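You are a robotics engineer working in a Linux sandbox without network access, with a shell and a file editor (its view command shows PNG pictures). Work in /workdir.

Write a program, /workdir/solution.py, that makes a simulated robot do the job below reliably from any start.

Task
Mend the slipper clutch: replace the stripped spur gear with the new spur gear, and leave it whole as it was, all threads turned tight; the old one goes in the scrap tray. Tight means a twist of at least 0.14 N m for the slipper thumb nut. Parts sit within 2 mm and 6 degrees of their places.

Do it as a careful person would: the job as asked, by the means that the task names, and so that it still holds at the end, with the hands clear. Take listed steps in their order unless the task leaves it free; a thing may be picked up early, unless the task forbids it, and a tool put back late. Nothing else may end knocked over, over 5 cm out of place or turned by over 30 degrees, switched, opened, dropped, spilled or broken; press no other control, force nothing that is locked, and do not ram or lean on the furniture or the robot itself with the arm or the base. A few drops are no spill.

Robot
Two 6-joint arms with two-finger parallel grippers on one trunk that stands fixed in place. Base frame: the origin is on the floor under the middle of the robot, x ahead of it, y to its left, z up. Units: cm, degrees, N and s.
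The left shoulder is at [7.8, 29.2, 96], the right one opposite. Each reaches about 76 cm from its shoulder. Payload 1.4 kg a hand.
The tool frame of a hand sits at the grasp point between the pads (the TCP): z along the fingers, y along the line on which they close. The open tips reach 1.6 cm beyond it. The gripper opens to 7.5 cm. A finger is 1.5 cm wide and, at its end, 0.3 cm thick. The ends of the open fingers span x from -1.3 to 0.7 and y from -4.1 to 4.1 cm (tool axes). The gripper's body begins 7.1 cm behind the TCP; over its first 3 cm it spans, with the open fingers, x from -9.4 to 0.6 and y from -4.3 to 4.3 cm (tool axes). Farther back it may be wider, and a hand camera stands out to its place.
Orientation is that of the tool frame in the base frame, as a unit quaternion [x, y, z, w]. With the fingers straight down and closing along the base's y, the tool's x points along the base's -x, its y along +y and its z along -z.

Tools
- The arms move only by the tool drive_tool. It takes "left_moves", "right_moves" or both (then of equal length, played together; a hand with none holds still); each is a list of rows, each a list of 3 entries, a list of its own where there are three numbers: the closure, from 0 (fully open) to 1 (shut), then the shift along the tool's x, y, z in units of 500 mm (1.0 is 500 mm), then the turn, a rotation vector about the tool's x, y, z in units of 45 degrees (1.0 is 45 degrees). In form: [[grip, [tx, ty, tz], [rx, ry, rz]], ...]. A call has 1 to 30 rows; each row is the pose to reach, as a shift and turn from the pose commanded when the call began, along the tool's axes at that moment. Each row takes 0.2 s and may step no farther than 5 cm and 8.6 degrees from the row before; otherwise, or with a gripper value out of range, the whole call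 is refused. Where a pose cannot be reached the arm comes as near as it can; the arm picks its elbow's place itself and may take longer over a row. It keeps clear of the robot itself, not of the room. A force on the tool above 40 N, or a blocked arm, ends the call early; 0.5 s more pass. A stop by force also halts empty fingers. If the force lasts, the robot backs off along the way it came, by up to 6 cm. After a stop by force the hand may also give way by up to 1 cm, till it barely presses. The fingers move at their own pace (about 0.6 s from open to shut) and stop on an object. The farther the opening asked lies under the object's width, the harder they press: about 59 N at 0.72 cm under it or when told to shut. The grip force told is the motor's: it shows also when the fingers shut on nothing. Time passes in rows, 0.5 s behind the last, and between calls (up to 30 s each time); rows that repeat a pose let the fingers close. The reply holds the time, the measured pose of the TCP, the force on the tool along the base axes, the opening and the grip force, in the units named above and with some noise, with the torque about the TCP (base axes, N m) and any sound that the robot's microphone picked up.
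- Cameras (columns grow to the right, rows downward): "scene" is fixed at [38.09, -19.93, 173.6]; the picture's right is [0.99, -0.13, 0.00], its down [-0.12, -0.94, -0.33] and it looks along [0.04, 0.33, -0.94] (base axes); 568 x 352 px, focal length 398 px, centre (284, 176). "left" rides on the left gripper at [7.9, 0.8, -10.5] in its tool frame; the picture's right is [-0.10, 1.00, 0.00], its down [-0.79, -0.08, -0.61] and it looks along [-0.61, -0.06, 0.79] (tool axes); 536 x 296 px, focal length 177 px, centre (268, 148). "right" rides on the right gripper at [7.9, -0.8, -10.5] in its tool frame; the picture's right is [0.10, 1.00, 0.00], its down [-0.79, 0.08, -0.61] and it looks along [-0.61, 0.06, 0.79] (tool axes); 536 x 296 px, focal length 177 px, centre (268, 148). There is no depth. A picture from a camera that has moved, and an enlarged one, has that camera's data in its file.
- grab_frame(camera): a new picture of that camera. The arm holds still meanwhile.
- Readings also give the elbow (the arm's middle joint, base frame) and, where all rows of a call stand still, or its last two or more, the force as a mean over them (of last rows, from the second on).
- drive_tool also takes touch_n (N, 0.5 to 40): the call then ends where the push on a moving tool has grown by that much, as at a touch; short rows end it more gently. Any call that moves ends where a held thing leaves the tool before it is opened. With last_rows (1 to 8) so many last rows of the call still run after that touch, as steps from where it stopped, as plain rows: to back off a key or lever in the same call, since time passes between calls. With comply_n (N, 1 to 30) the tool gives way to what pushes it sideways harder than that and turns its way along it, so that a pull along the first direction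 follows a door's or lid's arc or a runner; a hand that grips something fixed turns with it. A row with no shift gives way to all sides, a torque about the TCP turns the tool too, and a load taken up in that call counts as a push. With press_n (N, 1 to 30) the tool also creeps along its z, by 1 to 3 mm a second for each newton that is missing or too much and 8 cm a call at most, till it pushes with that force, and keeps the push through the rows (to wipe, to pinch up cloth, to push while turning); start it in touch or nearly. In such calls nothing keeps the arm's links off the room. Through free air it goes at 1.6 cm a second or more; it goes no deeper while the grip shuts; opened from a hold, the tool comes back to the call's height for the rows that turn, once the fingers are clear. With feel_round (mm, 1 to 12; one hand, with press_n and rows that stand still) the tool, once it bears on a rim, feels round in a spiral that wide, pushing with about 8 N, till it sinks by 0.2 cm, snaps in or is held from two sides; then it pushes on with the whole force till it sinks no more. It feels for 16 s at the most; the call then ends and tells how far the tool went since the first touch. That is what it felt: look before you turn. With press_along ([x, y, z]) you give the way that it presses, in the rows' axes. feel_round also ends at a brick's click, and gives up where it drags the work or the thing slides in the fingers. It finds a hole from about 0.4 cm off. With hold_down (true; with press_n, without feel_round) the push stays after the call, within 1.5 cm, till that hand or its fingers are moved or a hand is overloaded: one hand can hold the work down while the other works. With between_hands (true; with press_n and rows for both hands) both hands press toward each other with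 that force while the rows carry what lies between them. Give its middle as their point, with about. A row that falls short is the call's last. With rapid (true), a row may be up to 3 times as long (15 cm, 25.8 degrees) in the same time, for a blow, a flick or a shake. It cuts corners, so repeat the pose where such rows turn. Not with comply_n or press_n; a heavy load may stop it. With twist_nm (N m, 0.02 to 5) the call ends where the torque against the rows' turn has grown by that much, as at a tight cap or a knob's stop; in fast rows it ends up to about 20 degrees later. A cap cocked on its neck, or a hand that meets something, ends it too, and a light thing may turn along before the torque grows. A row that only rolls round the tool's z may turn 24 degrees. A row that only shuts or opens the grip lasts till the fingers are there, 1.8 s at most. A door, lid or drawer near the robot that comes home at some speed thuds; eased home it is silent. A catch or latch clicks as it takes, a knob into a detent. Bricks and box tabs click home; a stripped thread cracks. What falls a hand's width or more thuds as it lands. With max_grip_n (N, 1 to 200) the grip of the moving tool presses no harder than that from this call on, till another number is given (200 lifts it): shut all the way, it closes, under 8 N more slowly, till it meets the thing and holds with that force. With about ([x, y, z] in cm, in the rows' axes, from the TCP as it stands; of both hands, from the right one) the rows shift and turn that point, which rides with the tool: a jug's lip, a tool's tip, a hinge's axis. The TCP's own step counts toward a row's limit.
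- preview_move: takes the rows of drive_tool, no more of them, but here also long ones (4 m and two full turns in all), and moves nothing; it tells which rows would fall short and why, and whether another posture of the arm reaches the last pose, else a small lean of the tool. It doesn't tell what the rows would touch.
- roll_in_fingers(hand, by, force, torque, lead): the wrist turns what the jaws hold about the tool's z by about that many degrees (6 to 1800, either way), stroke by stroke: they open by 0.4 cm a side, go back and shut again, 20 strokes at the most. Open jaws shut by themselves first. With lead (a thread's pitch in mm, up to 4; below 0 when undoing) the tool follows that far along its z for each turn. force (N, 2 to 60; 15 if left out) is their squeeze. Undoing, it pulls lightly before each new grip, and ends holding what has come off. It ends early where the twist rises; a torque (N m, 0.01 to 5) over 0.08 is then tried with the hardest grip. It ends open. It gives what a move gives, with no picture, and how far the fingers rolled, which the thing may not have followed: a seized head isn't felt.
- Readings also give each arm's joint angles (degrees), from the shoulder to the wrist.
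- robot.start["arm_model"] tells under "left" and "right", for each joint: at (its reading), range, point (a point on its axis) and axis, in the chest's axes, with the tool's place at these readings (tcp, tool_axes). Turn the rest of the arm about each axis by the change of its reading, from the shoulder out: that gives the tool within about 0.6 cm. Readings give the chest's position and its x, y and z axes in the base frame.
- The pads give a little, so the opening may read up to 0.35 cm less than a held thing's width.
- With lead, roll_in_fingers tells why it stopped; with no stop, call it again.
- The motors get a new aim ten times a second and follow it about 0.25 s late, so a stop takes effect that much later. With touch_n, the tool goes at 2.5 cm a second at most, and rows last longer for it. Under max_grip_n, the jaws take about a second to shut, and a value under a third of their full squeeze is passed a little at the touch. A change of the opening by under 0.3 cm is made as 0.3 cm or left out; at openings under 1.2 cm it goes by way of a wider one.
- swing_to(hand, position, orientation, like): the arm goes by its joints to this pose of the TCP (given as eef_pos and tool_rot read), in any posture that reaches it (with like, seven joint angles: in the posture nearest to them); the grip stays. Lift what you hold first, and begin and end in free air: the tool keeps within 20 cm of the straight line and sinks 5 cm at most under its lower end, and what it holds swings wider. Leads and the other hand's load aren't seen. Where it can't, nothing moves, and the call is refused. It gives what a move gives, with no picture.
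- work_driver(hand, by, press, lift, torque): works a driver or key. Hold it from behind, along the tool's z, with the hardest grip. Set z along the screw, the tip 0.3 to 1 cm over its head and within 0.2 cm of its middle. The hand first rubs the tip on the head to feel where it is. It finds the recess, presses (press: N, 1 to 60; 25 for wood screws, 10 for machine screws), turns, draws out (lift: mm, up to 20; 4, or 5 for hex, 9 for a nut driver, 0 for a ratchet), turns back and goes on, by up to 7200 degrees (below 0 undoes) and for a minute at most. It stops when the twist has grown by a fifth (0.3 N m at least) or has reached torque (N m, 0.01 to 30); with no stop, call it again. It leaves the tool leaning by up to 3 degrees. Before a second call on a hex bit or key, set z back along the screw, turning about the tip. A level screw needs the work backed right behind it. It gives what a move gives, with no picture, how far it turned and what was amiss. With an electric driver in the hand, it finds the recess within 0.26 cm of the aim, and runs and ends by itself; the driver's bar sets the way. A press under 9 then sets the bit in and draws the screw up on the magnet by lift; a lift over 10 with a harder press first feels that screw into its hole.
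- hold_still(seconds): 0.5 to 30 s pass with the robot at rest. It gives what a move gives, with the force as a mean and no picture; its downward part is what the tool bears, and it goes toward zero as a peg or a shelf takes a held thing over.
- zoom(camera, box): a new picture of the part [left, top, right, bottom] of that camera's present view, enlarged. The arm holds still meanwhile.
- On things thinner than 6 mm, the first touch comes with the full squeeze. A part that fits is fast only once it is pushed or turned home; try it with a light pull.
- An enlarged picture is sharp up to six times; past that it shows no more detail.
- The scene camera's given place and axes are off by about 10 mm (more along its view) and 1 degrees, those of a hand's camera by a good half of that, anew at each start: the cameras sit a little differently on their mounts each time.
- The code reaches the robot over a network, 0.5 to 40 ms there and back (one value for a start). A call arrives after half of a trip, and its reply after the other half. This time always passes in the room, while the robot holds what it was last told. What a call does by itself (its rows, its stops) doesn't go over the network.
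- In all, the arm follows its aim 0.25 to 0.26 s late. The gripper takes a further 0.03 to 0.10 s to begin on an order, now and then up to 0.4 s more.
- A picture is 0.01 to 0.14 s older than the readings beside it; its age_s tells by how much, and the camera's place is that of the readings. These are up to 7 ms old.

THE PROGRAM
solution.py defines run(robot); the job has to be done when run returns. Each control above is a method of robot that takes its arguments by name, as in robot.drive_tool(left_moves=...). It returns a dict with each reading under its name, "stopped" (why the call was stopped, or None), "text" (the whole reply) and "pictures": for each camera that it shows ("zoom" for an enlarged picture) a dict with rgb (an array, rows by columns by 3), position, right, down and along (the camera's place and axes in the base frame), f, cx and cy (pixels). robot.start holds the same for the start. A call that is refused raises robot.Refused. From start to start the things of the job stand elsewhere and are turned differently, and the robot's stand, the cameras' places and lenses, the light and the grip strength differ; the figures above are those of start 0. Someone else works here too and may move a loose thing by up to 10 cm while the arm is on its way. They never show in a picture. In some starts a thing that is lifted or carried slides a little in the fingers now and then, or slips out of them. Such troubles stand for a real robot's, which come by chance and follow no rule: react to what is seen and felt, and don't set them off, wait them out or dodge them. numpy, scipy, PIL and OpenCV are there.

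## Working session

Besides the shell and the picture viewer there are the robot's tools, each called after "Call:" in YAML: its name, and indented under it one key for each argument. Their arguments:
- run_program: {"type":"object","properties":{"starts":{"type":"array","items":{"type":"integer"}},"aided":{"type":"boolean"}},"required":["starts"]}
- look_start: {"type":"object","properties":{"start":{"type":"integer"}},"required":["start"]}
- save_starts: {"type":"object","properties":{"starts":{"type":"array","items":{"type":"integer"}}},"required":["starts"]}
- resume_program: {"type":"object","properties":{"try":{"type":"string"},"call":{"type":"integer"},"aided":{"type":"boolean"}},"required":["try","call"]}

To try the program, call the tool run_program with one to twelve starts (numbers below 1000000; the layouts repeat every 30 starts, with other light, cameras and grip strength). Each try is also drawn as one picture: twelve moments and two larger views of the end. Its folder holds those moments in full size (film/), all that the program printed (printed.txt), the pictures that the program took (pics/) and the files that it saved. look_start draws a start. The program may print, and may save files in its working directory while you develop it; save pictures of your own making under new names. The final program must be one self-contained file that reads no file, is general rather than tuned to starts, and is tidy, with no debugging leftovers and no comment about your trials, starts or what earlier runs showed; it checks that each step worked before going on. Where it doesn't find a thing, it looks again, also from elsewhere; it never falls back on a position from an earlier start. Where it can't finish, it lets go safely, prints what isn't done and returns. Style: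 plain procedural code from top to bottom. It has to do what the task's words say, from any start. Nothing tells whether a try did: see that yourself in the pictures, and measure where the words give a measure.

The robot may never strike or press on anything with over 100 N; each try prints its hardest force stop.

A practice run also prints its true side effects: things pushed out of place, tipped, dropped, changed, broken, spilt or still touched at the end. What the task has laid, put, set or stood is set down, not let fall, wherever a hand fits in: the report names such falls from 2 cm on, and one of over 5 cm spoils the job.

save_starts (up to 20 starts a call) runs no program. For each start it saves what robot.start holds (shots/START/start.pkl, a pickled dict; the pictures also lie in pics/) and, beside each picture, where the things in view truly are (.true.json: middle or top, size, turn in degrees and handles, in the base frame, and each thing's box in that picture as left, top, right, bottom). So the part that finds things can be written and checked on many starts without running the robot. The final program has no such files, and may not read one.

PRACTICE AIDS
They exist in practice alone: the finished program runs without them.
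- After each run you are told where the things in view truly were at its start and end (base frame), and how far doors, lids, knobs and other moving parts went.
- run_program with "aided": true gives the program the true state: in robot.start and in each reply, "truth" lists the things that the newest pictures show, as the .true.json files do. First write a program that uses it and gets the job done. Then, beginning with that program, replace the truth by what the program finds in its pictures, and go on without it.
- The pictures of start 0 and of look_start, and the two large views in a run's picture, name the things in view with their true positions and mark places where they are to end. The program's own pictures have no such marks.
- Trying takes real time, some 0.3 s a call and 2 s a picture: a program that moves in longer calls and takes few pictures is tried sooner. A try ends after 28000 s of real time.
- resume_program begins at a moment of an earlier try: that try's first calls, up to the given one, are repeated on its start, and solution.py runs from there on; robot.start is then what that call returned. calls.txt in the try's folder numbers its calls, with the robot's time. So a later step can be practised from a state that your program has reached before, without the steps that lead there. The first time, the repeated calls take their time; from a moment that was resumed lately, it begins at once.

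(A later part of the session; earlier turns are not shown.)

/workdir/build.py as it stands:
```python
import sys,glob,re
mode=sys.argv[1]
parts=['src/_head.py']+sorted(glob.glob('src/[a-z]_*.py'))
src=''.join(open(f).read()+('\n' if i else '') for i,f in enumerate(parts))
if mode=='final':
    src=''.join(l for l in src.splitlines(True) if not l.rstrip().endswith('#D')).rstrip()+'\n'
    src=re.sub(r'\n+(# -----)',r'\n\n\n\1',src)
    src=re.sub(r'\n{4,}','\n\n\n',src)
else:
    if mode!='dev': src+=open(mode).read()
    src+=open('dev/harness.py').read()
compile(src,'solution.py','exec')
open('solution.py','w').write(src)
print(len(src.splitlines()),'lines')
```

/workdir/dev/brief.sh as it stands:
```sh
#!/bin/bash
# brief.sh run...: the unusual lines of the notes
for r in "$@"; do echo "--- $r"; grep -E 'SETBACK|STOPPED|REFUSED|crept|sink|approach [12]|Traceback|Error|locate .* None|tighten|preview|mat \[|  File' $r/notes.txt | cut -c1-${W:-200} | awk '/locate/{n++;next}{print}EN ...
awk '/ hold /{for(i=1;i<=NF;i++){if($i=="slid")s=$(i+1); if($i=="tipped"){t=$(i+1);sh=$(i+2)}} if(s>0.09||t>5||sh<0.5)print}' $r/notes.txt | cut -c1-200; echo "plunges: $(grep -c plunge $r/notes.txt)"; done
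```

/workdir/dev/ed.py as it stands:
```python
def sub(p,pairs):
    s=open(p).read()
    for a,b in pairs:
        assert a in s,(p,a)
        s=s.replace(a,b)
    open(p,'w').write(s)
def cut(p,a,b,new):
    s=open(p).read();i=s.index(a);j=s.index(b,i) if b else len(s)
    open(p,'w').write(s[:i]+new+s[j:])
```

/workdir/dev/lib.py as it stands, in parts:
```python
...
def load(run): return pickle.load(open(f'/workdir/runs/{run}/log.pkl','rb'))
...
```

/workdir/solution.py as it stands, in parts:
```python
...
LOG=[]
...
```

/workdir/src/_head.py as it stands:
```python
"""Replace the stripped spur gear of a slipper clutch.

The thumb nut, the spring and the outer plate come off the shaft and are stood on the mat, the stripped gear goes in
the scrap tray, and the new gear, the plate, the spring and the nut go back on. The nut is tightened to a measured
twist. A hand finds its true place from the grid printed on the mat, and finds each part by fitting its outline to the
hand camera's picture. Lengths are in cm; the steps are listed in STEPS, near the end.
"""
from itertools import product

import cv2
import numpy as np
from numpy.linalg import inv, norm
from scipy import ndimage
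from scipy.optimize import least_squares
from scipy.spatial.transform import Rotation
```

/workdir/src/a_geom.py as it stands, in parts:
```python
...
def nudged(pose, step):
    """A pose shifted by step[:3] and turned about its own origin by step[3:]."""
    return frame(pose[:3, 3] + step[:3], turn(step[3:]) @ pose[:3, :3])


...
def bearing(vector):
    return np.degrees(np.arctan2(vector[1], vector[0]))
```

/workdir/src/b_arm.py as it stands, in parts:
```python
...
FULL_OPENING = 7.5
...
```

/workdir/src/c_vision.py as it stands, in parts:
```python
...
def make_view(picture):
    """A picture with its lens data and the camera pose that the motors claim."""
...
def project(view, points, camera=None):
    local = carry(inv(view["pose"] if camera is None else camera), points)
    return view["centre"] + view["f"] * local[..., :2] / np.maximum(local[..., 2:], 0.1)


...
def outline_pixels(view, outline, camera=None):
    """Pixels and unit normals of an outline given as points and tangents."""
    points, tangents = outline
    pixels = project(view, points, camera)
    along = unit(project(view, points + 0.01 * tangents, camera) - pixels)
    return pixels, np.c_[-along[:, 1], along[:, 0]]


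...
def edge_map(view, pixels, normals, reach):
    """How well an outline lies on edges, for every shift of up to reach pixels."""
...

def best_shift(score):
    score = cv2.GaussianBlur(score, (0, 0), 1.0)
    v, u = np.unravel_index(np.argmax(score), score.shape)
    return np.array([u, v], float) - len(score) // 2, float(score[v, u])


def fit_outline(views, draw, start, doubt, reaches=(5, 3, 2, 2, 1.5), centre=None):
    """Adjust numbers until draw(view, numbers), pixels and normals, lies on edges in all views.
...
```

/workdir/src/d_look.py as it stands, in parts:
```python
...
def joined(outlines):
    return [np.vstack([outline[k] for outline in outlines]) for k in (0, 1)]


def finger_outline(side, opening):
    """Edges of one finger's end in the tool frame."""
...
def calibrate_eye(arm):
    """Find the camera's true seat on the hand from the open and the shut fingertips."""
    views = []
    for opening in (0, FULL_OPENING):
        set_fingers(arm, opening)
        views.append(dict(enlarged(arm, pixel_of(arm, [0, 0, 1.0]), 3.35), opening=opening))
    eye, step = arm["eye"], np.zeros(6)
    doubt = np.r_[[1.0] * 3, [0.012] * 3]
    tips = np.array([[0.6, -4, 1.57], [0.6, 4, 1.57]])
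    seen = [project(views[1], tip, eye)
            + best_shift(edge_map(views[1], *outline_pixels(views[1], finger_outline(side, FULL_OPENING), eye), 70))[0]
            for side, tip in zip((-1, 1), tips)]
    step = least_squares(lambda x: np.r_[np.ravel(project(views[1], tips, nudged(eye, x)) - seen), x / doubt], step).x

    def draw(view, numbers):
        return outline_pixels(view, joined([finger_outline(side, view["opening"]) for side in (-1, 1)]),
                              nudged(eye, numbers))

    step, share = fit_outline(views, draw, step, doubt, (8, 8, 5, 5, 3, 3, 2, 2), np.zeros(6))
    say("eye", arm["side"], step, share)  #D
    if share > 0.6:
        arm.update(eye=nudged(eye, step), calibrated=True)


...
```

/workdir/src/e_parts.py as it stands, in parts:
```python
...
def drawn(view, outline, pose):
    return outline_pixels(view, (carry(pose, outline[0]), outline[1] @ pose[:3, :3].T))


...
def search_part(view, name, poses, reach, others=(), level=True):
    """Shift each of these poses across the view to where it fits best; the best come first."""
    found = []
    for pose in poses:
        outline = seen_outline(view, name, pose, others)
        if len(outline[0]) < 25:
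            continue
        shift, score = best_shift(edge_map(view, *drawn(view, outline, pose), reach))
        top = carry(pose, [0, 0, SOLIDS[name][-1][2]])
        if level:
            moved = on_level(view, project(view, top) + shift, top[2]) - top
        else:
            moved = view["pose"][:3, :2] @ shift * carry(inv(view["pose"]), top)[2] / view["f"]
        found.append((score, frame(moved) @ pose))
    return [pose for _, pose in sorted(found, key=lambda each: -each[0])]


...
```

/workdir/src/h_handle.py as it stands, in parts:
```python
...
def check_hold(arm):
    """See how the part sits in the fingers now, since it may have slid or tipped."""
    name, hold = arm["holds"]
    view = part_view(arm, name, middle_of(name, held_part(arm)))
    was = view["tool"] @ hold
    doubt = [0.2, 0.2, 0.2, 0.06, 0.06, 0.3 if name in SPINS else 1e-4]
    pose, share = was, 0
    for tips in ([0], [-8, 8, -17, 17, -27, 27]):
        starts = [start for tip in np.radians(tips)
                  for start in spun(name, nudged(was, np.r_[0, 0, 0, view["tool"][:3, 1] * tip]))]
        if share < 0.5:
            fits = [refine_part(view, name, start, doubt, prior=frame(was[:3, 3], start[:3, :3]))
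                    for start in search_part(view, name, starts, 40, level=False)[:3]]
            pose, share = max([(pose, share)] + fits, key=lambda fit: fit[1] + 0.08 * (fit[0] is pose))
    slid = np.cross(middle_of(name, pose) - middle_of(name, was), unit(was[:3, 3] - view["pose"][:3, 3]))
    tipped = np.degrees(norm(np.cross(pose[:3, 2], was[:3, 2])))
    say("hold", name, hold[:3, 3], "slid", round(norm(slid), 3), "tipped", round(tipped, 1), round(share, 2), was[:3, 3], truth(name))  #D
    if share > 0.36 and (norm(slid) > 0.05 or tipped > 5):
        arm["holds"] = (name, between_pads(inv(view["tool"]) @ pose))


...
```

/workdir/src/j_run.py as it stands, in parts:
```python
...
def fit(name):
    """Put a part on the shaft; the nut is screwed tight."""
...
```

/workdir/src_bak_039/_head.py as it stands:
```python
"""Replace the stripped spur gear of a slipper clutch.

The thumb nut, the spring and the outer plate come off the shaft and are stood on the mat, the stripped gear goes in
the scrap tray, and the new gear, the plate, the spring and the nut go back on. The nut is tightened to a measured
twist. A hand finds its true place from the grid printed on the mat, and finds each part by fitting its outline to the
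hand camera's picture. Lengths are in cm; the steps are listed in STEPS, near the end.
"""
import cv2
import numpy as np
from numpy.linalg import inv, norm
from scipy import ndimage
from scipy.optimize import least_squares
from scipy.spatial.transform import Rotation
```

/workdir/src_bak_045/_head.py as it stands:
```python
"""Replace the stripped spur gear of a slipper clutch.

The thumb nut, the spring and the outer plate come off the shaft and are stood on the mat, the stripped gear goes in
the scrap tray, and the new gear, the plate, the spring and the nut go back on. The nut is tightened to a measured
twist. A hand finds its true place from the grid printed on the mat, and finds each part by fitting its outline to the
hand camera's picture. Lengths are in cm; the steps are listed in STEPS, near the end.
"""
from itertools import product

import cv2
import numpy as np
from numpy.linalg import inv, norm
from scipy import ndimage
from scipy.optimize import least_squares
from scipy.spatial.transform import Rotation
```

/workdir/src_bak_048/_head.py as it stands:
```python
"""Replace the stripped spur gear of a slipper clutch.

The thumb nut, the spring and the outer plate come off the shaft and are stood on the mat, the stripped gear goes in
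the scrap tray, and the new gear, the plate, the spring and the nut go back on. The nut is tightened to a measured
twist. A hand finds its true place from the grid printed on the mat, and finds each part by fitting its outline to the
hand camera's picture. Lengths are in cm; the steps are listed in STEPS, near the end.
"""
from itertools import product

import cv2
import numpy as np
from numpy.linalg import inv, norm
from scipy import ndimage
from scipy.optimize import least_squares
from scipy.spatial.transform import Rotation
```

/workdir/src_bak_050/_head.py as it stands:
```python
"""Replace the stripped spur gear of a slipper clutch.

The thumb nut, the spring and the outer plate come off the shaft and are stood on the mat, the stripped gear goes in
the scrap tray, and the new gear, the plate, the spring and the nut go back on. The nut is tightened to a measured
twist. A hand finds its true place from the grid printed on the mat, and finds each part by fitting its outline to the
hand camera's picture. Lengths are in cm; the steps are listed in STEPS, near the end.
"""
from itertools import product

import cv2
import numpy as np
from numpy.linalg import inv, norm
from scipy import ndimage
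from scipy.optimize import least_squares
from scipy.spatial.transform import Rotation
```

```bash
cd /workdir && python3 - <<'EOF'
import sys; sys.path.insert(0,'dev')
from ed import sub
sub('src/c_vision.py',[('''def best_shift(score):
    score = cv2.GaussianBlur(score, (0, 0), 1.0)
    v, u = np.unravel_index(np.argmax(score), score.shape)
    return np.array([u, v], float) - len(score) // 2, float(score[v, u])
''','''def best_shifts(score, count):
    """The shifts at the highest peaks of an edge map, and their scores."""
    score = cv2.GaussianBlur(score, (0, 0), 1.0)
    v, u = np.nonzero(score == ndimage.maximum_filter(score, 7))
    order = np.argsort(-score[v, u])[:count]
    return np.c_[u, v][order] - len(score) // 2, score[v, u][order]
''')])
sub('src/e_parts.py',[('''        shift, score = best_shift(edge_map(view, *drawn(view, outline, pose), reach))
''','''        (shift,), (score,) = best_shifts(edge_map(view, *drawn(view, outline, pose), reach), 1)
''')])
sub('src/d_look.py',[('''    eye, step = arm["eye"], np.zeros(6)
    doubt = np.r_[[1.0] * 3, [0.012] * 3]
    tips = np.array([[0.6, -4, 1.57], [0.6, 4, 1.57]])
    seen = [project(views[1], tip, eye)
            + best_shift(edge_map(views[1], *outline_pixels(views[1], finger_outline(side, FULL_OPENING), eye), 70))[0]
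            for side, tip in zip((-1, 1), tips)]
    step = least_squares(lambda x: np.r_[np.ravel(project(views[1], tips, nudged(eye, x)) - seen), x / doubt], step).x

    def draw(view, numbers):
        return outline_pixels(view, joined([finger_outline(side, view["opening"]) for side in (-1, 1)]),
                              nudged(eye, numbers))

    step, share = fit_outline(views, draw, step, doubt, (8, 8, 5, 5, 3, 3, 2, 2), np.zeros(6))
    say("eye", arm["side"], step, share)  #D
    if share > 0.6:
''','''    eye, doubt = arm["mount"], np.r_[[1.0] * 3, [0.012] * 3]
    tips = np.array([[0.6, -4, 1.57], [0.6, 4, 1.57]])

    def draw(view, numbers, sides=(-1, 1)):
        return outline_pixels(view, joined([finger_outline(side, view["opening"]) for side in sides]),
                              nudged(eye, numbers))

    def misfit(numbers, shifts):
        moved = project(views[1], tips, nudged(eye, numbers)) - project(views[1], tips, eye)
        return np.r_[np.ravel(moved - shifts), numbers / doubt]

    likely = [best_shifts(edge_map(views[1], *draw(views[1], np.zeros(6), [side]), 70), 4)[0] for side in (-1, 1)]
    starts = [least_squares(misfit, np.zeros(6), args=(shifts,)).x for shifts in product(*likely)]
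    step, share = max((fit_outline(views, draw, start, doubt, (8, 8, 5, 5, 3, 3, 2, 2), np.zeros(6))
                       for start in starts), key=lambda fit: fit[1])
    say("eye", arm["side"], step, share)  #D
    if share > 0.7:
''')])
sub('src/h_handle.py',[('''    if share > 0.36 and (norm(slid) > 0.05 or tipped > 5):''','''    if share > 0.5 and (norm(slid) > 0.05 or tipped > 5):''')])
EOF
grep -n "best_shift" src/*.py
grep -H " hold " runs/04[0-8]*/notes.txt runs/03[5-9]*/notes.txt | awk '{for(i=1;i<=NF;i++){if($i=="hold")n=$(i+1); if($i=="tipped"){sh=$(i+2)}} c[n]++; if(sh<=0.5)l[n]++; if(sh<=0.36)m[n]++}END{for(k in c)print k,c[k],l[k]+0,m[k]+0}'
cat > /tmp/eye4.py <<'EOF'
exec(open('/workdir/dev/lib.py').read())
D=pickle.load(open('/tmp/eyes.pkl','rb'));R=pickle.load(open('/tmp/eyeres.pkl','rb'))
out=[]
def say(*a): out.append(a)
def set_fingers(*a,**k): pass
def pixel_of(*a): return None
for (run,i,eye,vs),r in zip(D,R):
    it=iter([make_view(p) for p,o in vs])
    def enlarged(*a): return next(it)
    arm={'mount':eye,'eye':eye,'side':'left'}
    calibrate_eye(arm)
    s,sh=out[-1][2:]
    if abs(sh-r[3][1])>0.02 or norm(s[:3]-r[3][0][:3])>0.04: print(run,i,s,sh,r[3])
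print(min(o[3] for o in out))
EOF
python3 /tmp/eye4.py
```

```text
src/c_vision.py:187:def best_shifts(score, count):
src/d_look.py:79:    likely = [best_shifts(edge_map(views[1], *draw(views[1], np.zeros(6), [side]), 70), 4)[0] for side in (-1, 1)]
src/e_parts.py:99:        (shift,), (score,) = best_shifts(edge_map(view, *drawn(view, outline, pose), reach), 1)
new 163 0 0
nut 240 0 0
plate 269 0 0
old 180 1 0
spring 250 0 0
0.75
```

```bash
cd /workdir && python3 build.py dev
```

```text
2058 lines
```

Call:
run_program:
  starts: [312,313,314,315,316,317,318,319,320,321,322,323]
  aided: true

```text
start 312: the program ran to its end; ended at 688 s after 397 calls; force stops 0; side effects: none; picture: runs/052_start312/film.png
truly, at the start (base frame, cm): new spur gear middle [47.7, -6.3, 77.0], turned 21.0 degrees; outer slipper plate middle [45.0, 13.2, 84.5], turned -45.0 degrees; slipper thumb nut middle [45.0, 13.2, 86.9], turned -45.0 degrees; stripped spur gear middle [45.0, 13.2, 83.5], turned -45.0 degrees; scrap tray top [57.1, 4.0, 77.0], turned -45.0 degrees; transmission middle [43.3, 14.9, 81.9], turned -45.0 degrees; repair board middle [44.3, 12.5, 76.2], turned -45.0 degrees; scrap tray middle [57.1, 4.0, 77.8], turned -45.0 degrees; slipper leaflet middle [65.5, 36.3, 88.3], turned -55.0 degrees
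truly, at the end (base frame, cm): new spur gear middle [45.1, 13.2, 83.5], turned 39.0 degrees; outer slipper plate middle [45.1, 13.2, 84.5], turned -49.0 degrees; slipper spring middle [45.1, 13.2, 85.7], turned -44.0 degrees; slipper thumb nut middle [45.1, 13.2, 86.9], turned -79.0 degrees; stripped spur gear middle [56.7, 4.0, 77.4], turned -75.0 degrees; scrap tray top [57.1, 4.0, 77.0], turned -45.0 degrees; transmission middle [43.4, 14.9, 81.9], turned -45.0 degrees; repair board middle [44.3, 12.5, 76.2], turned -45.0 degrees; slipper leaflet middle [65.5, 36.3, 88.3], turned -55.0 degrees
The nut holds against a twist of 0.27 N m.

start 313: the program ran to its end; ended at 687 s after 417 calls; force stops 0; side effects: none; picture: runs/052_start313/film.png
truly, at the start (base frame, cm): new spur gear middle [35.2, -2.4, 77.0], turned -140.0 degrees; outer slipper plate middle [38.0, 13.2, 84.5], turned -45.0 degrees; slipper thumb nut middle [38.0, 13.2, 86.9], turned -45.0 degrees; stripped spur gear middle [38.0, 13.2, 83.5], turned -45.0 degrees; scrap tray top [50.0, 4.0, 77.0], turned -45.0 degrees; transmission middle [36.3, 14.9, 81.9], turned -45.0 degrees; repair board middle [37.3, 12.5, 76.2], turned -45.0 degrees; slipper leaflet middle [55.7, 40.3, 88.3], turned -49.0 degrees; scrap tray middle [50.0, 4.0, 77.8], turned -45.0 degrees
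truly, at the end (base frame, cm): new spur gear middle [38.0, 13.2, 83.5], turned -117.0 degrees; outer slipper plate middle [38.0, 13.2, 84.5], turned -57.0 degrees; slipper spring middle [38.0, 13.2, 85.7], turned -50.0 degrees; slipper thumb nut middle [38.0, 13.2, 86.9], turned -52.0 degrees; stripped spur gear middle [49.7, 3.9, 77.4], turned -35.0 degrees; scrap tray top [50.0, 4.0, 77.0], turned -45.0 degrees; transmission middle [36.3, 14.9, 81.9], turned -45.0 degrees; repair board middle [37.3, 12.5, 76.2], turned -45.0 degrees; slipper leaflet middle [55.7, 40.3, 88.3], turned -49.0 degrees
The nut holds against a twist of 0.22 N m.

start 314: the program ran to its end; ended at 688 s after 394 calls; force stops 0; side effects: none; picture: runs/052_start314/film.png
truly, at the start (base frame, cm): new spur gear middle [37.2, -13.2, 76.9], turned 80.0 degrees; outer slipper plate middle [41.5, 2.6, 84.5], turned -45.0 degrees; slipper thumb nut middle [41.5, 2.6, 86.9], turned -45.0 degrees; stripped spur gear middle [41.5, 2.6, 83.5], turned -45.0 degrees; scrap tray top [53.5, -6.6, 77.0], turned -45.0 degrees; transmission middle [39.8, 4.3, 81.9], turned -45.0 degrees; repair board middle [40.8, 1.9, 76.2], turned -45.0 degrees; slipper leaflet middle [62.6, 27.8, 88.3], turned -36.0 degrees; scrap tray middle [53.5, -6.6, 77.8], turned -45.0 degrees
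truly, at the end (base frame, cm): new spur gear middle [41.6, 2.6, 83.5], turned 113.0 degrees; outer slipper plate middle [41.5, 2.6, 84.5], turned -28.0 degrees; slipper spring middle [41.5, 2.7, 85.7], turned -49.0 degrees; slipper thumb nut middle [41.5, 2.6, 86.9], turned -28.0 degrees; stripped spur gear middle [53.1, -6.6, 77.4], turned -77.0 degrees; scrap tray top [53.5, -6.6, 77.0], turned -45.0 degrees; transmission middle [39.8, 4.3, 81.9], turned -45.0 degrees; slipper leaflet middle [62.6, 27.8, 88.3], turned -36.0 degrees; repair board middle [40.8, 1.9, 76.2], turned -45.0 degrees
The nut holds against a twist of 0.28 N m.

start 315: the program ran to its end; ended at 728 s after 402 calls; force stops 0; side effects: none; picture: runs/052_start315/film.png
truly, at the start (base frame, cm): new spur gear middle [36.8, 2.7, 77.0], turned 69.0 degrees; outer slipper plate middle [45.0, 6.2, 84.5], turned -45.0 degrees; slipper thumb nut middle [45.0, 6.2, 86.9], turned -45.0 degrees; stripped spur gear middle [45.0, 6.2, 83.5], turned -45.0 degrees; scrap tray top [57.1, -3.0, 77.0], turned -45.0 degrees; transmission middle [43.3, 7.9, 81.9], turned -45.0 degrees; repair board middle [44.3, 5.4, 76.2], turned -45.0 degrees; scrap tray middle [57.1, -3.0, 77.8], turned -45.0 degrees
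truly, at the end (base frame, cm): new spur gear middle [45.1, 6.1, 83.5], turned 136.0 degrees; outer slipper plate middle [45.1, 6.1, 84.5], turned -48.0 degrees; slipper spring middle [45.1, 6.2, 85.7], turned -55.0 degrees; slipper thumb nut middle [45.1, 6.1, 86.9], turned -41.0 degrees; stripped spur gear middle [56.8, -3.1, 77.4], turned -22.0 degrees; scrap tray top [57.1, -3.1, 77.0], turned -45.0 degrees; transmission middle [43.4, 7.9, 81.9], turned -45.0 degrees; repair board middle [44.3, 5.4, 76.2], turned -45.0 degrees
The nut holds against a twist of 0.28 N m.

start 316: the program ran to its end; ended at 712 s after 421 calls; force stops 0; side effects: none; picture: runs/052_start316/film.png
truly, at the start (base frame, cm): new spur gear middle [46.7, 16.6, 77.0], turned 33.0 degrees; outer slipper plate middle [41.5, 9.7, 84.5], turned -45.0 degrees; slipper thumb nut middle [41.5, 9.7, 86.9], turned -45.0 degrees; stripped spur gear middle [41.5, 9.7, 83.5], turned -45.0 degrees; scrap tray top [53.5, 0.5, 77.0], turned -45.0 degrees; transmission middle [39.8, 11.4, 81.9], turned -45.0 degrees; repair board middle [40.8, 9.0, 76.2], turned -45.0 degrees; slipper leaflet middle [61.6, 29.0, 88.3], turned -52.0 degrees; scrap tray middle [53.5, 0.5, 77.8], turned -45.0 degrees
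truly, at the end (base frame, cm): new spur gear middle [41.5, 9.7, 83.5], turned 45.0 degrees; outer slipper plate middle [41.5, 9.7, 84.5], turned -69.0 degrees; slipper spring middle [41.5, 9.7, 85.7], turned -52.0 degrees; slipper thumb nut middle [41.5, 9.7, 86.9], turned -53.0 degrees; stripped spur gear middle [53.3, 0.6, 77.4], turned -25.0 degrees; scrap tray top [53.5, 0.5, 77.0], turned -45.0 degrees; transmission middle [39.8, 11.4, 81.9], turned -45.0 degrees; repair board middle [40.8, 9.0, 76.2], turned -45.0 degrees; slipper leaflet middle [61.6, 29.0, 88.3], turned -52.0 degrees
The nut holds against a twist of 0.27 N m.

start 317: the program ran to its end; ended at 744 s after 426 calls; force stops 0; side effects: none; picture: runs/052_start317/film.png
truly, at the start (base frame, cm): new spur gear middle [47.0, -9.3, 76.7], turned 45.0 degrees; outer slipper plate middle [48.6, 9.7, 84.5], turned -45.0 degrees; slipper thumb nut middle [48.6, 9.7, 86.9], turned -45.0 degrees; stripped spur gear middle [48.6, 9.7, 83.5], turned -45.0 degrees; scrap tray top [60.6, 0.5, 77.0], turned -45.0 degrees; transmission middle [46.9, 11.4, 81.9], turned -45.0 degrees; repair board middle [47.9, 9.0, 76.2], turned -45.0 degrees; scrap tray middle [60.6, 0.5, 77.8], turned -45.0 degrees
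truly, at the end (base frame, cm): new spur gear middle [48.5, 9.7, 83.5], turned 92.0 degrees; outer slipper plate middle [48.5, 9.7, 84.5], turned -47.0 degrees; slipper spring middle [48.5, 9.7, 85.7], turned -45.0 degrees; slipper thumb nut middle [48.6, 9.7, 86.9], turned -31.0 degrees; stripped spur gear middle [60.1, 0.9, 77.4], turned 5.0 degrees; scrap tray top [60.6, 0.5, 77.0], turned -45.0 degrees; transmission middle [46.9, 11.4, 81.9], turned -45.0 degrees; repair board middle [47.9, 9.0, 76.2], turned -45.0 degrees
Setback: the left arm cannot reach where it has to go
The nut holds against a twist of 0.22 N m.

start 318: the program ran to its end; ended at 863 s after 456 calls; force stops 0; side effects: none; picture: runs/052_start318/film.png
truly, at the start (base frame, cm): new spur gear middle [50.1, 6.2, 77.0], turned -173.0 degrees; outer slipper plate middle [45.0, -0.9, 84.5], turned -45.0 degrees; slipper thumb nut middle [45.0, -0.9, 86.9], turned -45.0 degrees; stripped spur gear middle [45.0, -0.9, 83.5], turned -45.0 degrees; scrap tray top [49.1, -18.0, 77.0], turned 125.0 degrees; transmission middle [43.3, 0.8, 81.9], turned -45.0 degrees; repair board middle [44.3, -1.6, 76.2], turned -45.0 degrees; scrap tray middle [49.1, -18.0, 77.8], turned 125.0 degrees
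truly, at the end (base frame, cm): new spur gear middle [45.1, -0.9, 83.5], turned 118.0 degrees; outer slipper plate middle [45.1, -0.9, 84.5], turned -44.0 degrees; slipper spring middle [45.1, -0.9, 85.7], turned -55.0 degrees; slipper thumb nut middle [45.1, -0.9, 86.9], turned -79.0 degrees; stripped spur gear middle [49.0, -17.8, 77.4], turned -55.0 degrees; scrap tray top [49.1, -18.0, 77.0], turned 125.0 degrees; transmission middle [43.4, 0.8, 81.9], turned -45.0 degrees
The nut holds against a twist of 0.29 N m.

start 319: the program ran to its end; ended at 723 s after 433 calls; force stops 0; side effects: none; picture: runs/052_start319/film.png
truly, at the start (base frame, cm): new spur gear middle [33.0, 0.2, 77.0], turned 55.0 degrees; outer slipper plate middle [38.0, 13.2, 84.5], turned -45.0 degrees; slipper thumb nut middle [38.0, 13.2, 86.9], turned -45.0 degrees; stripped spur gear middle [38.0, 13.2, 83.5], turned -45.0 degrees; scrap tray top [50.0, 4.0, 77.0], turned -45.0 degrees; transmission middle [36.3, 14.9, 81.9], turned -45.0 degrees; repair board middle [37.3, 12.5, 76.2], turned -45.0 degrees; slipper leaflet middle [58.9, 36.9, 88.3], turned -58.0 degrees; scrap tray middle [50.0, 4.0, 77.8], turned -45.0 degrees
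truly, at the end (base frame, cm): new spur gear middle [38.0, 13.2, 83.5], turned 36.0 degrees; outer slipper plate middle [38.0, 13.2, 84.5], turned -47.0 degrees; slipper spring middle [38.0, 13.2, 85.7], turned -54.0 degrees; slipper thumb nut middle [38.0, 13.2, 86.9], turned -18.0 degrees; stripped spur gear middle [49.8, 4.0, 77.4], turned -25.0 degrees; scrap tray top [50.0, 4.0, 77.0], turned -45.0 degrees; transmission middle [36.3, 14.9, 81.9], turned -45.0 degrees; repair board middle [37.3, 12.5, 76.2], turned -45.0 degrees; slipper leaflet middle [58.9, 36.9, 88.3], turned -58.0 degrees
The nut holds against a twist of 0.27 N m.

start 320: the program ran to its end; ended at 707 s after 423 calls; force stops 0; side effects: none; picture: runs/052_start320/film.png
truly, at the start (base frame, cm): inner slipper plate middle [48.6, 16.8, 82.7], turned -45.0 degrees; new spur gear middle [51.2, 1.1, 77.0], turned 149.0 degrees; outer slipper plate middle [48.6, 16.8, 84.5], turned -45.0 degrees; slipper spring middle [48.6, 16.8, 85.7], turned -45.0 degrees; slipper thumb nut middle [48.6, 16.8, 86.9], turned -45.0 degrees; stripped spur gear middle [48.6, 16.8, 83.5], turned -45.0 degrees; scrap tray top [60.6, 7.6, 77.0], turned -45.0 degrees; transmission middle [46.9, 18.5, 81.9], turned -45.0 degrees; repair board middle [47.9, 16.1, 76.2], turned -45.0 degrees; slipper leaflet middle [65.4, 40.3, 88.3], turned -30.0 degrees; scrap tray middle [60.6, 7.6, 77.8], turned -45.0 degrees
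truly, at the end (base frame, cm): inner slipper plate middle [48.6, 16.7, 82.7], turned -47.0 degrees; new spur gear middle [48.6, 16.7, 83.5], turned 116.0 degrees; outer slipper plate middle [48.6, 16.7, 84.5], turned -48.0 degrees; slipper spring middle [48.6, 16.7, 85.7], turned -44.0 degrees; slipper thumb nut middle [48.6, 16.7, 86.9], turned -60.0 degrees; stripped spur gear middle [60.7, 7.5, 77.4], turned -16.0 degrees; scrap tray top [60.6, 7.6, 77.0], turned -45.0 degrees; transmission middle [46.9, 18.5, 81.9], turned -45.0 degrees; repair board middle [47.9, 16.0, 76.2], turned -45.0 degrees; slipper leaflet middle [65.4, 40.3, 88.3], turned -30.0 degrees
Setback: the new gear is not where it was
The nut holds against a twist of 0.21 N m.

start 321: the program ran to its end; ended at 732 s after 405 calls; force stops 0; side effects: none; picture: runs/052_start321/film.png
truly, at the start (base frame, cm): new spur gear middle [53.5, 4.2, 77.0], turned 149.0 degrees; outer slipper plate middle [52.1, 20.3, 84.5], turned -45.0 degrees; slipper thumb nut middle [52.1, 20.3, 86.9], turned -45.0 degrees; stripped spur gear middle [52.1, 20.3, 83.5], turned -45.0 degrees; scrap tray top [64.1, 11.1, 77.0], turned -45.0 degrees; transmission middle [50.4, 22.0, 81.9], turned -45.0 degrees; repair board middle [51.4, 19.6, 76.2], turned -45.0 degrees; scrap tray middle [64.1, 11.1, 77.8], turned -45.0 degrees
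truly, at the end (base frame, cm): new spur gear middle [52.2, 20.3, 83.5], turned 159.0 degrees; outer slipper plate middle [52.2, 20.3, 84.5], turned -41.0 degrees; slipper spring middle [52.2, 20.3, 85.7], turned -46.0 degrees; slipper thumb nut middle [52.1, 20.3, 86.9], turned -58.0 degrees; stripped spur gear middle [64.1, 11.1, 77.4], turned -35.0 degrees; scrap tray top [64.1, 11.1, 77.0], turned -45.0 degrees; transmission middle [50.4, 22.0, 81.9], turned -45.0 degrees; repair board middle [51.4, 19.6, 76.2], turned -45.0 degrees
The nut holds against a twist of 0.29 N m.

start 322: the program ran to its end; ended at 669 s after 382 calls; force stops 0; side effects: none; picture: runs/052_start322/film.png
truly, at the start (base frame, cm): new spur gear middle [34.0, 13.6, 77.0], turned -123.0 degrees; outer slipper plate middle [45.0, 20.3, 84.5], turned -45.0 degrees; slipper thumb nut middle [45.0, 20.3, 86.9], turned -45.0 degrees; stripped spur gear middle [45.0, 20.3, 83.5], turned -45.0 degrees; scrap tray top [47.9, 2.1, 77.0], turned 47.0 degrees; transmission middle [43.3, 22.0, 81.9], turned -45.0 degrees; repair board middle [44.3, 19.6, 76.2], turned -45.0 degrees; scrap tray middle [47.9, 2.1, 77.8], turned 47.0 degrees; slipper leaflet middle [60.8, 42.3, 88.3], turned -36.0 degrees
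truly, at the end (base frame, cm): new spur gear middle [45.1, 20.3, 83.5], turned -107.0 degrees; outer slipper plate middle [45.1, 20.3, 84.5], turned -49.0 degrees; slipper spring middle [45.1, 20.3, 85.7], turned -34.0 degrees; slipper thumb nut middle [45.1, 20.3, 86.9], turned -56.0 degrees; stripped spur gear middle [47.8, 2.3, 77.4], turned -65.0 degrees; scrap tray top [47.9, 2.1, 77.0], turned 47.0 degrees; transmission middle [43.4, 22.0, 81.9], turned -45.0 degrees; repair board middle [44.4, 19.6, 76.2], turned -45.0 degrees; slipper leaflet middle [60.8, 42.3, 88.3], turned -36.0 degrees; scrap tray middle [47.9, 2.1, 77.8], turned 47.0 degrees
The nut holds against a twist of 0.28 N m.

start 323: the program ran to its end; ended at 700 s after 403 calls; force stops 0; side effects: none; picture: runs/052_start323/film.png
truly, at the start (base frame, cm): new spur gear middle [37.4, -6.7, 76.7], turned 164.0 degrees; outer slipper plate middle [45.0, 6.2, 84.5], turned -45.0 degrees; slipper thumb nut middle [45.0, 6.2, 86.9], turned -45.0 degrees; stripped spur gear middle [45.0, 6.2, 83.5], turned -45.0 degrees; scrap tray top [52.9, -4.9, 77.0], turned -42.0 degrees; transmission middle [43.3, 7.9, 81.9], turned -45.0 degrees; repair board middle [44.3, 5.4, 76.2], turned -45.0 degrees; scrap tray middle [52.9, -4.9, 77.8], turned -42.0 degrees; slipper leaflet middle [64.0, 32.5, 88.3], turned -32.0 degrees
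truly, at the end (base frame, cm): inner slipper plate middle [45.1, 6.1, 82.7], turned -47.0 degrees; new spur gear middle [45.1, 6.2, 83.5], turned -134.0 degrees; outer slipper plate middle [45.1, 6.2, 84.5], turned -50.0 degrees; slipper spring middle [45.0, 6.2, 85.7], turned -46.0 degrees; slipper thumb nut middle [45.1, 6.1, 86.9], turned -49.0 degrees; stripped spur gear middle [52.0, -4.3, 77.4], turned -15.0 degrees; scrap tray top [52.9, -5.0, 77.0], turned -42.0 degrees; transmission middle [43.4, 7.9, 81.9], turned -45.0 degrees; repair board middle [44.3, 5.4, 76.2], turned -45.0 degrees; slipper leaflet middle [64.0, 32.5, 88.3], turned -32.0 degrees
The nut holds against a twist of 0.28 N m.
```

```bash
cd /workdir; W=230 dev/brief.sh runs/052_* | grep -v "sink\|approach\|blind locates: 0\|plunges: 4\|mat \[" ; grep -h " eye " runs/052_*/notes.txt | awk '{printf "%.2f ", $NF}'
```

```text
--- runs/052_start312
[391] t=680.8 tighten 0.07 [0.1  0.07 0.14 0.17 0.19 0.21 0.18 0.2  0.27 0.25 0.27 0.3 ] <nut [0.07, 1.06, 10.3] y-79 t0> <trans [-2.33, 1.06, 5.3] y-45 t0>
--- runs/052_start313
[411] t=680.4 tighten 0.06 [ 0.11  0.18  0.24  0.23  0.16  0.24  0.17  0.15  0.03 -0.04] <nut [-0.0, 0.99, 10.3] y-52 t0> <trans [-2.4, 0.99, 5.4] y-45 t0>
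--- runs/052_start314
[388] t=680.8 tighten 0.07 [0.23 0.25 0.28 0.34] <nut [0.0, 0.99, 10.3] y-28 t0> <trans [-2.4, 0.99, 5.3] y-45 t0>
[191] t=322.6 hold new gear [ 0.143 -0.     2.077] slid 0.13 tipped 5.9 0.64 [  8.015 -12.851   2.602] <new gear [8.13, -13.36, 2.9] y74 t31>
[205] t=336.6 hold new gear [-0.008  0.     2.06 ] slid 0.11 tipped 4.2 0.54 [-0.067  0.961 10.029] <new gear [0.0, 0.99, 10.4] y118 t6>
plunges: 5
--- runs/052_start315
[396] t=720.5 tighten 0.07 [0.14 0.18 0.29 0.18 0.31 0.23 0.24 0.22 0.28 0.38] <nut [0.07, 1.06, 10.3] y-41 t0> <trans [-2.4, 1.13, 5.3] y-45 t0>
--- runs/052_start316
[415] t=704.8 tighten 0.08 [0.135 0.095 0.105 0.015 0.125 0.165 0.235 0.195 0.385 0.275] <nut [0.0, 0.99, 10.3] y-53 t0> <trans [-2.4, 0.99, 5.3] y-45 t0>
plunges: 5
--- runs/052_start317
[179] t=321.9 SETBACK the left arm cannot reach where it has to go <old gear [13.93, 2.62, 4.6] y-45 t9>
[420] t=736.8 tighten 0.07 [0.09 0.19 0.24 0.12 0.13 0.2  0.28 0.2  0.2  0.17 0.12 0.2  0.07 0.08] <nut [0.0, 0.99, 10.3] y-31 t0> <trans [-2.4, 0.99, 5.4] y-45 t0>
[209] t=369.8 hold new gear [0.126 0.    1.84 ] slid 0.153 tipped 1.4 0.79 [ 12.12  -13.248   2.342] <new gear [12.3, -13.86, 2.5] y39 t31>
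--- runs/052_start318
[450] t=855.1 tighten 0.08 [-0.02  0.06  0.07  0.04  0.07  0.14  0.16  0.12  0.29  0.27  0.09  0.29  0.26  0.17  0.3   0.24  0.32  0.29] <nut [0.07, 1.06, 10.3] y-79 t0> <trans [-2.33, 1.06, 5.3] y-45 t0>
plunges: 5
--- runs/052_start319
[427] t=715.3 tighten 0.06 [0.09 0.07 0.1  0.13 0.14 0.22 0.28 0.32 0.21 0.17 0.24 0.27 0.24 0.27 0.31] <nut [-0.0, 0.99, 10.3] y-18 t0> <trans [-2.4, 0.99, 5.3] y-45 t0>
plunges: 6
--- runs/052_start320
[185] t=312.0 SETBACK the new gear is not where it was <new gear [17.18, -7.14, 0.4] y152 t0>
[417] t=699.5 tighten 0.06 [0.07 0.17 0.15 0.19 0.21 0.2  0.23 0.2  0.19 0.2  0.17 0.15 0.13 0.02 0.06] <nut [0.0, 0.99, 10.3] y-60 t0> <trans [-2.47, 1.06, 5.3] y-45 t0>
plunges: 5
--- runs/052_start321
[399] t=724.9 tighten 0.08 [0.15 0.18 0.2  0.22 0.33 0.29 0.34] <nut [-0.0, 0.99, 10.3] y-58 t0> <trans [-2.4, 0.99, 5.3] y-45 t0>
plunges: 6
--- runs/052_start322
[376] t=661.6 tighten 0.05 [0.17 0.23 0.28 0.28 0.26 0.29] <nut [0.0, 0.99, 10.3] y-56 t0> <trans [-2.4, 0.99, 5.3] y-45 t0>
--- runs/052_start323
[397] t=691.9 tighten 0.06 [0.15 0.18 0.21 0.17 0.19 0.22 0.25 0.2  0.21 0.31 0.25 0.28 0.29] <nut [0.07, 1.06, 10.3] y-49 t0> <trans [-2.4, 1.13, 5.3] y-45 t0>
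plunges: 6
0.99 0.98 0.92 0.98 0.95 0.96 0.99 1.00 0.99 0.94 0.99 0.99 
```

```bash
cd /workdir && cat > /tmp/t1.py <<'EOF'
exec(open('/workdir/dev/lib.py').read())
import re
for run,a,b in (('052_start313',396,413),('052_start320',398,419)):
    L=load(run);print(run)
    for i in range(a,b):
        n,k,r=L[i][:3]
        if n!='drive_tool': print(i,n);continue
        T={t['name']:t for t in r.get('truth',[])}
        nut=[t for nme,t in T.items() if 'nut' in nme];tr=[t for nme,t in T.items() if 'transm' in nme]
        R=Rotation.from_quat(r['left_tool_rot']).as_matrix()
        print(i,round(bearing(R[:,1]),1),r['left_eef_pos'],r['left_torque'],r['left_wrist_force'],r['left_gripper_width'],r['left_gripper_force'],[ (k,v) for k,v in r.items() if 'sound' in k or 'heard' in k],[(t.get('turn') or t.get('yaw') or t) for t in nut][:1] )
print(L[410][2]['text'][:900]);print(L[410][2]['truth'][:3])
EOF
python3 /tmp/t1.py | cut -c1-330
```

```text
052_start313
396 135.7 [37.49, 12.23, 88.44] [-0.05, -0.05, -0.05] [-2.8, 2.3, -0.8] 3.6 0.0 [] [81.0]
397 135.7 [37.49, 12.25, 88.46] [-0.13, -0.06, -0.06] [-1.1, 1.6, -1.2] 1.93 40.0 [] [81.0]
398 7.5 [37.83, 13.27, 88.49] [0.08, 0.01, -0.06] [1.3, -1.2, 0.9] 1.91 39.8 [] [-46.0]
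399 7.8 [37.8, 13.26, 88.49] [-0.06, -0.01, -0.02] [1.4, -0.9, 0.0] 3.61 0.1 [] [-46.0]
400 136.2 [37.43, 12.33, 88.29] [-0.06, -0.05, -0.03] [-3.3, 2.6, -0.6] 3.61 0.0 [] [-46.0]
401 136.4 [37.51, 12.26, 88.32] [0.01, -0.1, -0.06] [-0.9, 1.0, 0.7] 1.98 52.2 [] [-46.0]
402 134.6 [37.54, 12.37, 88.33] [0.14, 0.08, 0.17] [1.3, -1.3, -0.1] 1.98 51.7 [] [-48.0]
403 132.8 [37.51, 12.29, 88.4] [0.27, 0.24, 0.24] [2.5, -1.9, -0.2] 1.98 52.3 [] [-49.0]
404 131.2 [37.61, 12.5, 88.37] [0.3, 0.23, 0.3] [4.2, -4.2, 0.6] 1.98 51.8 [] [-50.0]
405 129.3 [37.51, 12.33, 88.38] [0.17, 0.15, 0.29] [3.5, -3.8, 0.3] 1.98 52.3 [] [-50.0]
406 127.6 [37.56, 12.47, 88.4] [0.27, 0.3, 0.22] [5.3, -5.3, 0.4] 1.98 51.5 [] [-50.0]
407 125.8 [37.5, 12.34, 88.37] [0.14, 0.15, 0.3] [1.8, -1.0, -1.3] 1.97 52.1 [] [-51.0]
408 124.2 [37.6, 12.55, 88.36] [0.28, 0.18, 0.23] [2.6, -2.2, 2.4] 1.97 51.4 [] [-51.0]
409 122.1 [37.54, 12.39, 88.38] [0.1, -0.01, 0.21] [4.2, -1.5, 1.1] 1.96 52.0 [] [-51.0]
410 119.9 [37.57, 12.47, 88.41] [0.21, 0.14, 0.09] [5.1, -4.1, 0.3] 1.95 52.6 [] [-52.0]
411 117.4 [37.55, 12.45, 88.42] [0.23, 0.26, 0.02] [6.7, -3.1, 0.0] 1.93 52.3 [] [-52.0]
412 116.8 [37.45, 12.39, 88.47] [0.03, -0.03, 0.03] [3.9, -2.5, 0.0] 3.63 0.0 [] [-52.0]
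052_start320
398 142.3 [48.58, 16.05, 88.34] [-0.16, -0.21, -0.04] [-4.3, 2.8, 0.0] 1.93 41.9 [] [48.0]
399 50.0 [48.12, 16.99, 88.41] [0.02, -0.09, -0.12] [4.7, -2.3, 2.6] 1.93 42.4 [] [-44.0]
400 49.9 [48.1, 16.95, 88.38] [0.01, 0.01, -0.04] [0.7, -0.3, 0.9] 3.6 0.1 [] [-44.0]
401 142.5 [48.4, 15.99, 88.32] [-0.07, -0.03, -0.07] [-4.7, 2.5, -1.3] 3.6 0.0 [] [-44.0]
402 142.6 [48.46, 15.95, 88.33] [-0.12, -0.07, -0.04] [-1.2, 0.4, 0.2] 1.99 53.4 [] [-44.0]
403 140.4 [48.48, 16.11, 88.38] [0.19, 0.09, 0.13] [-1.0, -1.0, 0.2] 1.99 54.7 [] [-46.0]
404 138.1 [48.45, 15.99, 88.4] [0.17, 0.09, 0.23] [0.1, -1.6, -1.1] 1.99 53.5 [] [-48.0]
405 136.1 [48.47, 16.13, 88.38] [-0.06, -0.1, 0.21] [-1.2, -0.3, 0.6] 1.99 54.2 [] [-50.0]
406 134.1 [48.39, 15.99, 88.42] [-0.16, -0.03, 0.25] [2.6, -0.5, 0.6] 1.99 53.9 [] [-52.0]
407 132.4 [48.4, 16.17, 88.44] [0.2, 0.11, 0.27] [2.9, -2.1, 0.1] 1.99 53.6 [] [-53.0]
408 130.5 [48.35, 16.01, 88.4] [0.03, -0.01, 0.26] [4.4, -1.8, 2.9] 1.99 53.9 [] [-55.0]
409 128.9 [48.4, 16.21, 88.4] [-0.02, -0.07, 0.29] [5.1, -2.0, 2.2] 1.99 53.9 [] [-57.0]
410 126.9 [48.32, 16.05, 88.42] [0.01, 0.04, 0.26] [3.8, -1.7, 0.6] 1.99 54.1 [] [-58.0]
411 125.0 [48.39, 16.26, 88.41] [0.12, 0.14, 0.25] [3.9, -2.5, 0.3] 1.99 53.9 [] [-58.0]
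412 122.9 [48.31, 16.06, 88.42] [0.23, 0.2, 0.26] [2.9, -1.4, 1.3] 1.99 53.9 [] [-59.0]
413 121.0 [48.39, 16.31, 88.43] [0.21, 0.21, 0.23] [3.2, -2.2, 0.7] 1.99 54.3 [] [-59.0]
414 118.6 [48.33, 16.07, 88.46] [0.18, 0.18, 0.21] [5.6, -1.7, 1.3] 1.96 54.1 [] [-59.0]
415 116.1 [48.39, 16.35, 88.42] [0.25, 0.12, 0.19] [1.3, -2.2, -0.5] 1.96 53.5 [] [-59.0]
416 113.0 [48.34, 16.17, 88.46] [0.2, 0.16, 0.08] [7.8, -2.5, 2.7] 1.93 53.7 [] [-60.0]
417 110.6 [48.4, 16.41, 88.44] [0.01, -0.11, 0.12] [-1.5, -0.5, -0.1] 1.93 53.9 [] [-60.0]
418 110.3 [48.41, 16.4, 88.46] [0.04, 0.0, 0.12] [2.5, -1.4, 0.1] 3.6 0.0 [] [-60.0]
t: 692.9
left_eef_pos: [48.32, 16.05, 88.42]
left_tool_rot: [-0.317, 0.938, 0.02, 0.138]
left_wrist_force: [3.8, -1.7, 0.6]
left_torque: [0.01, 0.04, 0.26]
left_gripper_width: 1.99
left_gripper_force: 54.1
left_joint angles: [17.9, 35.7, 0.0, 78.5, 54.2, 101.2, 54.1]
left_elbow: [22.61, 24.68, 117.4]
right_eef_pos: [15.26, -49.5, 100.98]
right_tool_rot: [0.535, 0.84, -0.047, 0.08]
right_wrist_force: [-0.5, -0.3, 0.0]
right_torque: [0.02, 0.02, 0.02]
right_gripper_width: 7.49
right_gripper_force: 0.1
right_joint angles: [-64.9, -12.0, 0.0, 107.6, 73.8, 89.7, 0.1]
right_elbow: [4.5, -26.81, 121.81]
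left joints allow a turn about the tool's z of: [180.0, -60.0]
chest position: [-0.0, 0.01, 96.01]
chest axes: [[1.0, 0.0, 0.0], [0.0, 1.0, 0.0], [0.0, 0.0, 1.0]]
[{'name': 'inner slipper plate', 'centre': [48.6, 16.7, 82.7], 'size': [3.4, 3.4, 0.8], 'yaw': -46.0, 'tilt': 0, 'foot_top_z': [82.3, 83.1]}, {'name': 'new spur gear', 'centre': [48.6, 16.7, 83.5], 'size': [5.3, 5.3, 0.8], 'yaw': 116.0, 'tilt': 0, 'foot_top_z': [83.1, 83.9]}, {'name': 'outer slipper plate', 'centre': [48.6, 16.7
```

```bash
cd /workdir && cp -r src src_bak_052 && python3 build.py final && cp solution.py solution_final_052.py && awk 'length>120' solution.py | wc -l && sed -n 1,70p solution.py && python3 - <<'EOF'
import ast,re,builtins
s=open('/workdir/solution.py').read();t=ast.parse(s)
names=[n.name for n in t.body if isinstance(n,ast.FunctionDef)]
for n in t.body:
    if isinstance(n,ast.Assign):
        for x in n.targets: names+=[y.id for y in ast.walk(x) if isinstance(y,ast.Name)]
    if isinstance(n,(ast.Import,ast.ImportFrom)): names+=[(a.asname or a.name) for a in n.names]
print('unused',[n for n in names if len(re.findall(r'\b%s\b'%n,s))<2])
print('dups',{n for n in names if names.count(n)>1})
for f in t.body:
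    if isinstance(f,ast.FunctionDef):
        st={y.id for y in ast.walk(f) if isinstance(y,ast.Name) and isinstance(y.ctx,ast.Store)}|{a.arg for g in ast.walk(f) if isinstance(g,(ast.FunctionDef,ast.Lambda)) for a in g.args.args+([g.args.kwarg] if g.args.kwarg else [])}|{g.name for g in ast.walk(f) if isinstance(g,(ast.FunctionDef,ast.ExceptHandler)) and g is not f}
        ld={y.id for y in ast.walk(f) if isinstance(y,ast.Name) and isinstance(y.ctx,ast.Load)}
        if st-ld-{'_',None}: print('unused local',f.name,st-ld-{'_',None})
        u=ld-st-set(names)-set(dir(builtins))
        if u: print('undefined',f.name,u)
print(re.findall(r'.*(?:truth|say\(|open\(|pickle|LOG).*',s))
EOF
```

```text
1984 lines
0
"""Replace the stripped spur gear of a slipper clutch.

The thumb nut, the spring and the outer plate come off the shaft and are stood on the mat, the stripped gear goes in
the scrap tray, and the new gear, the plate, the spring and the nut go back on. The nut is tightened to a measured
twist. A hand finds its true place from the grid printed on the mat, and finds each part by fitting its outline to the
hand camera's picture. Lengths are in cm; the steps are listed in STEPS, near the end.
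"""
from itertools import product

import cv2
import numpy as np
from numpy.linalg import inv, norm
from scipy import ndimage
from scipy.optimize import least_squares
from scipy.spatial.transform import Rotation


# ---------------------------------------------------------------- geometry

def turn(vector):
    """Rotation matrix of a rotation vector (radians)."""
    return cv2.Rodrigues(np.asarray(vector, float))[0]


def turn_vector(matrix):
    return Rotation.from_matrix(matrix).as_rotvec()


def yaw_matrix(degrees):
    return turn([0, 0, np.radians(degrees)])


def frame(position=(0, 0, 0), rotation=np.eye(3)):
    pose = np.eye(4)
    pose[:3, :3] = rotation
    pose[:3, 3] = position
    return pose


def carry(pose, points):
    """Points of a frame, seen from the frame in which its pose is given."""
    return np.asarray(points, float) @ pose[:3, :3].T + pose[:3, 3]


def nudged(pose, step):
    """A pose shifted by step[:3] and turned about its own origin by step[3:]."""
    return frame(pose[:3, 3] + step[:3], turn(step[3:]) @ pose[:3, :3])


def gap(goal, pose):
    """The step that leads from pose to goal."""
    return np.r_[goal[:3, 3] - pose[:3, 3], turn_vector(goal[:3, :3] @ pose[:3, :3].T)]


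def wrap(value, period):
    return (value + period / 2) % period - period / 2


def unit(vectors):
    return vectors / (np.linalg.norm(vectors, axis=-1, keepdims=True) + 1e-12)


def bearing(vector):
    return np.degrees(np.arctan2(vector[1], vector[0]))


# ---------------------------------------------------------------- the arms
# Poses are true tool poses in the mat frame: origin in the middle of the mat's top, x from the
# gearbox toward the motor, z up. The motors read a little off; the offset is learnt from pictures.

unused []
dups set()
[]
```

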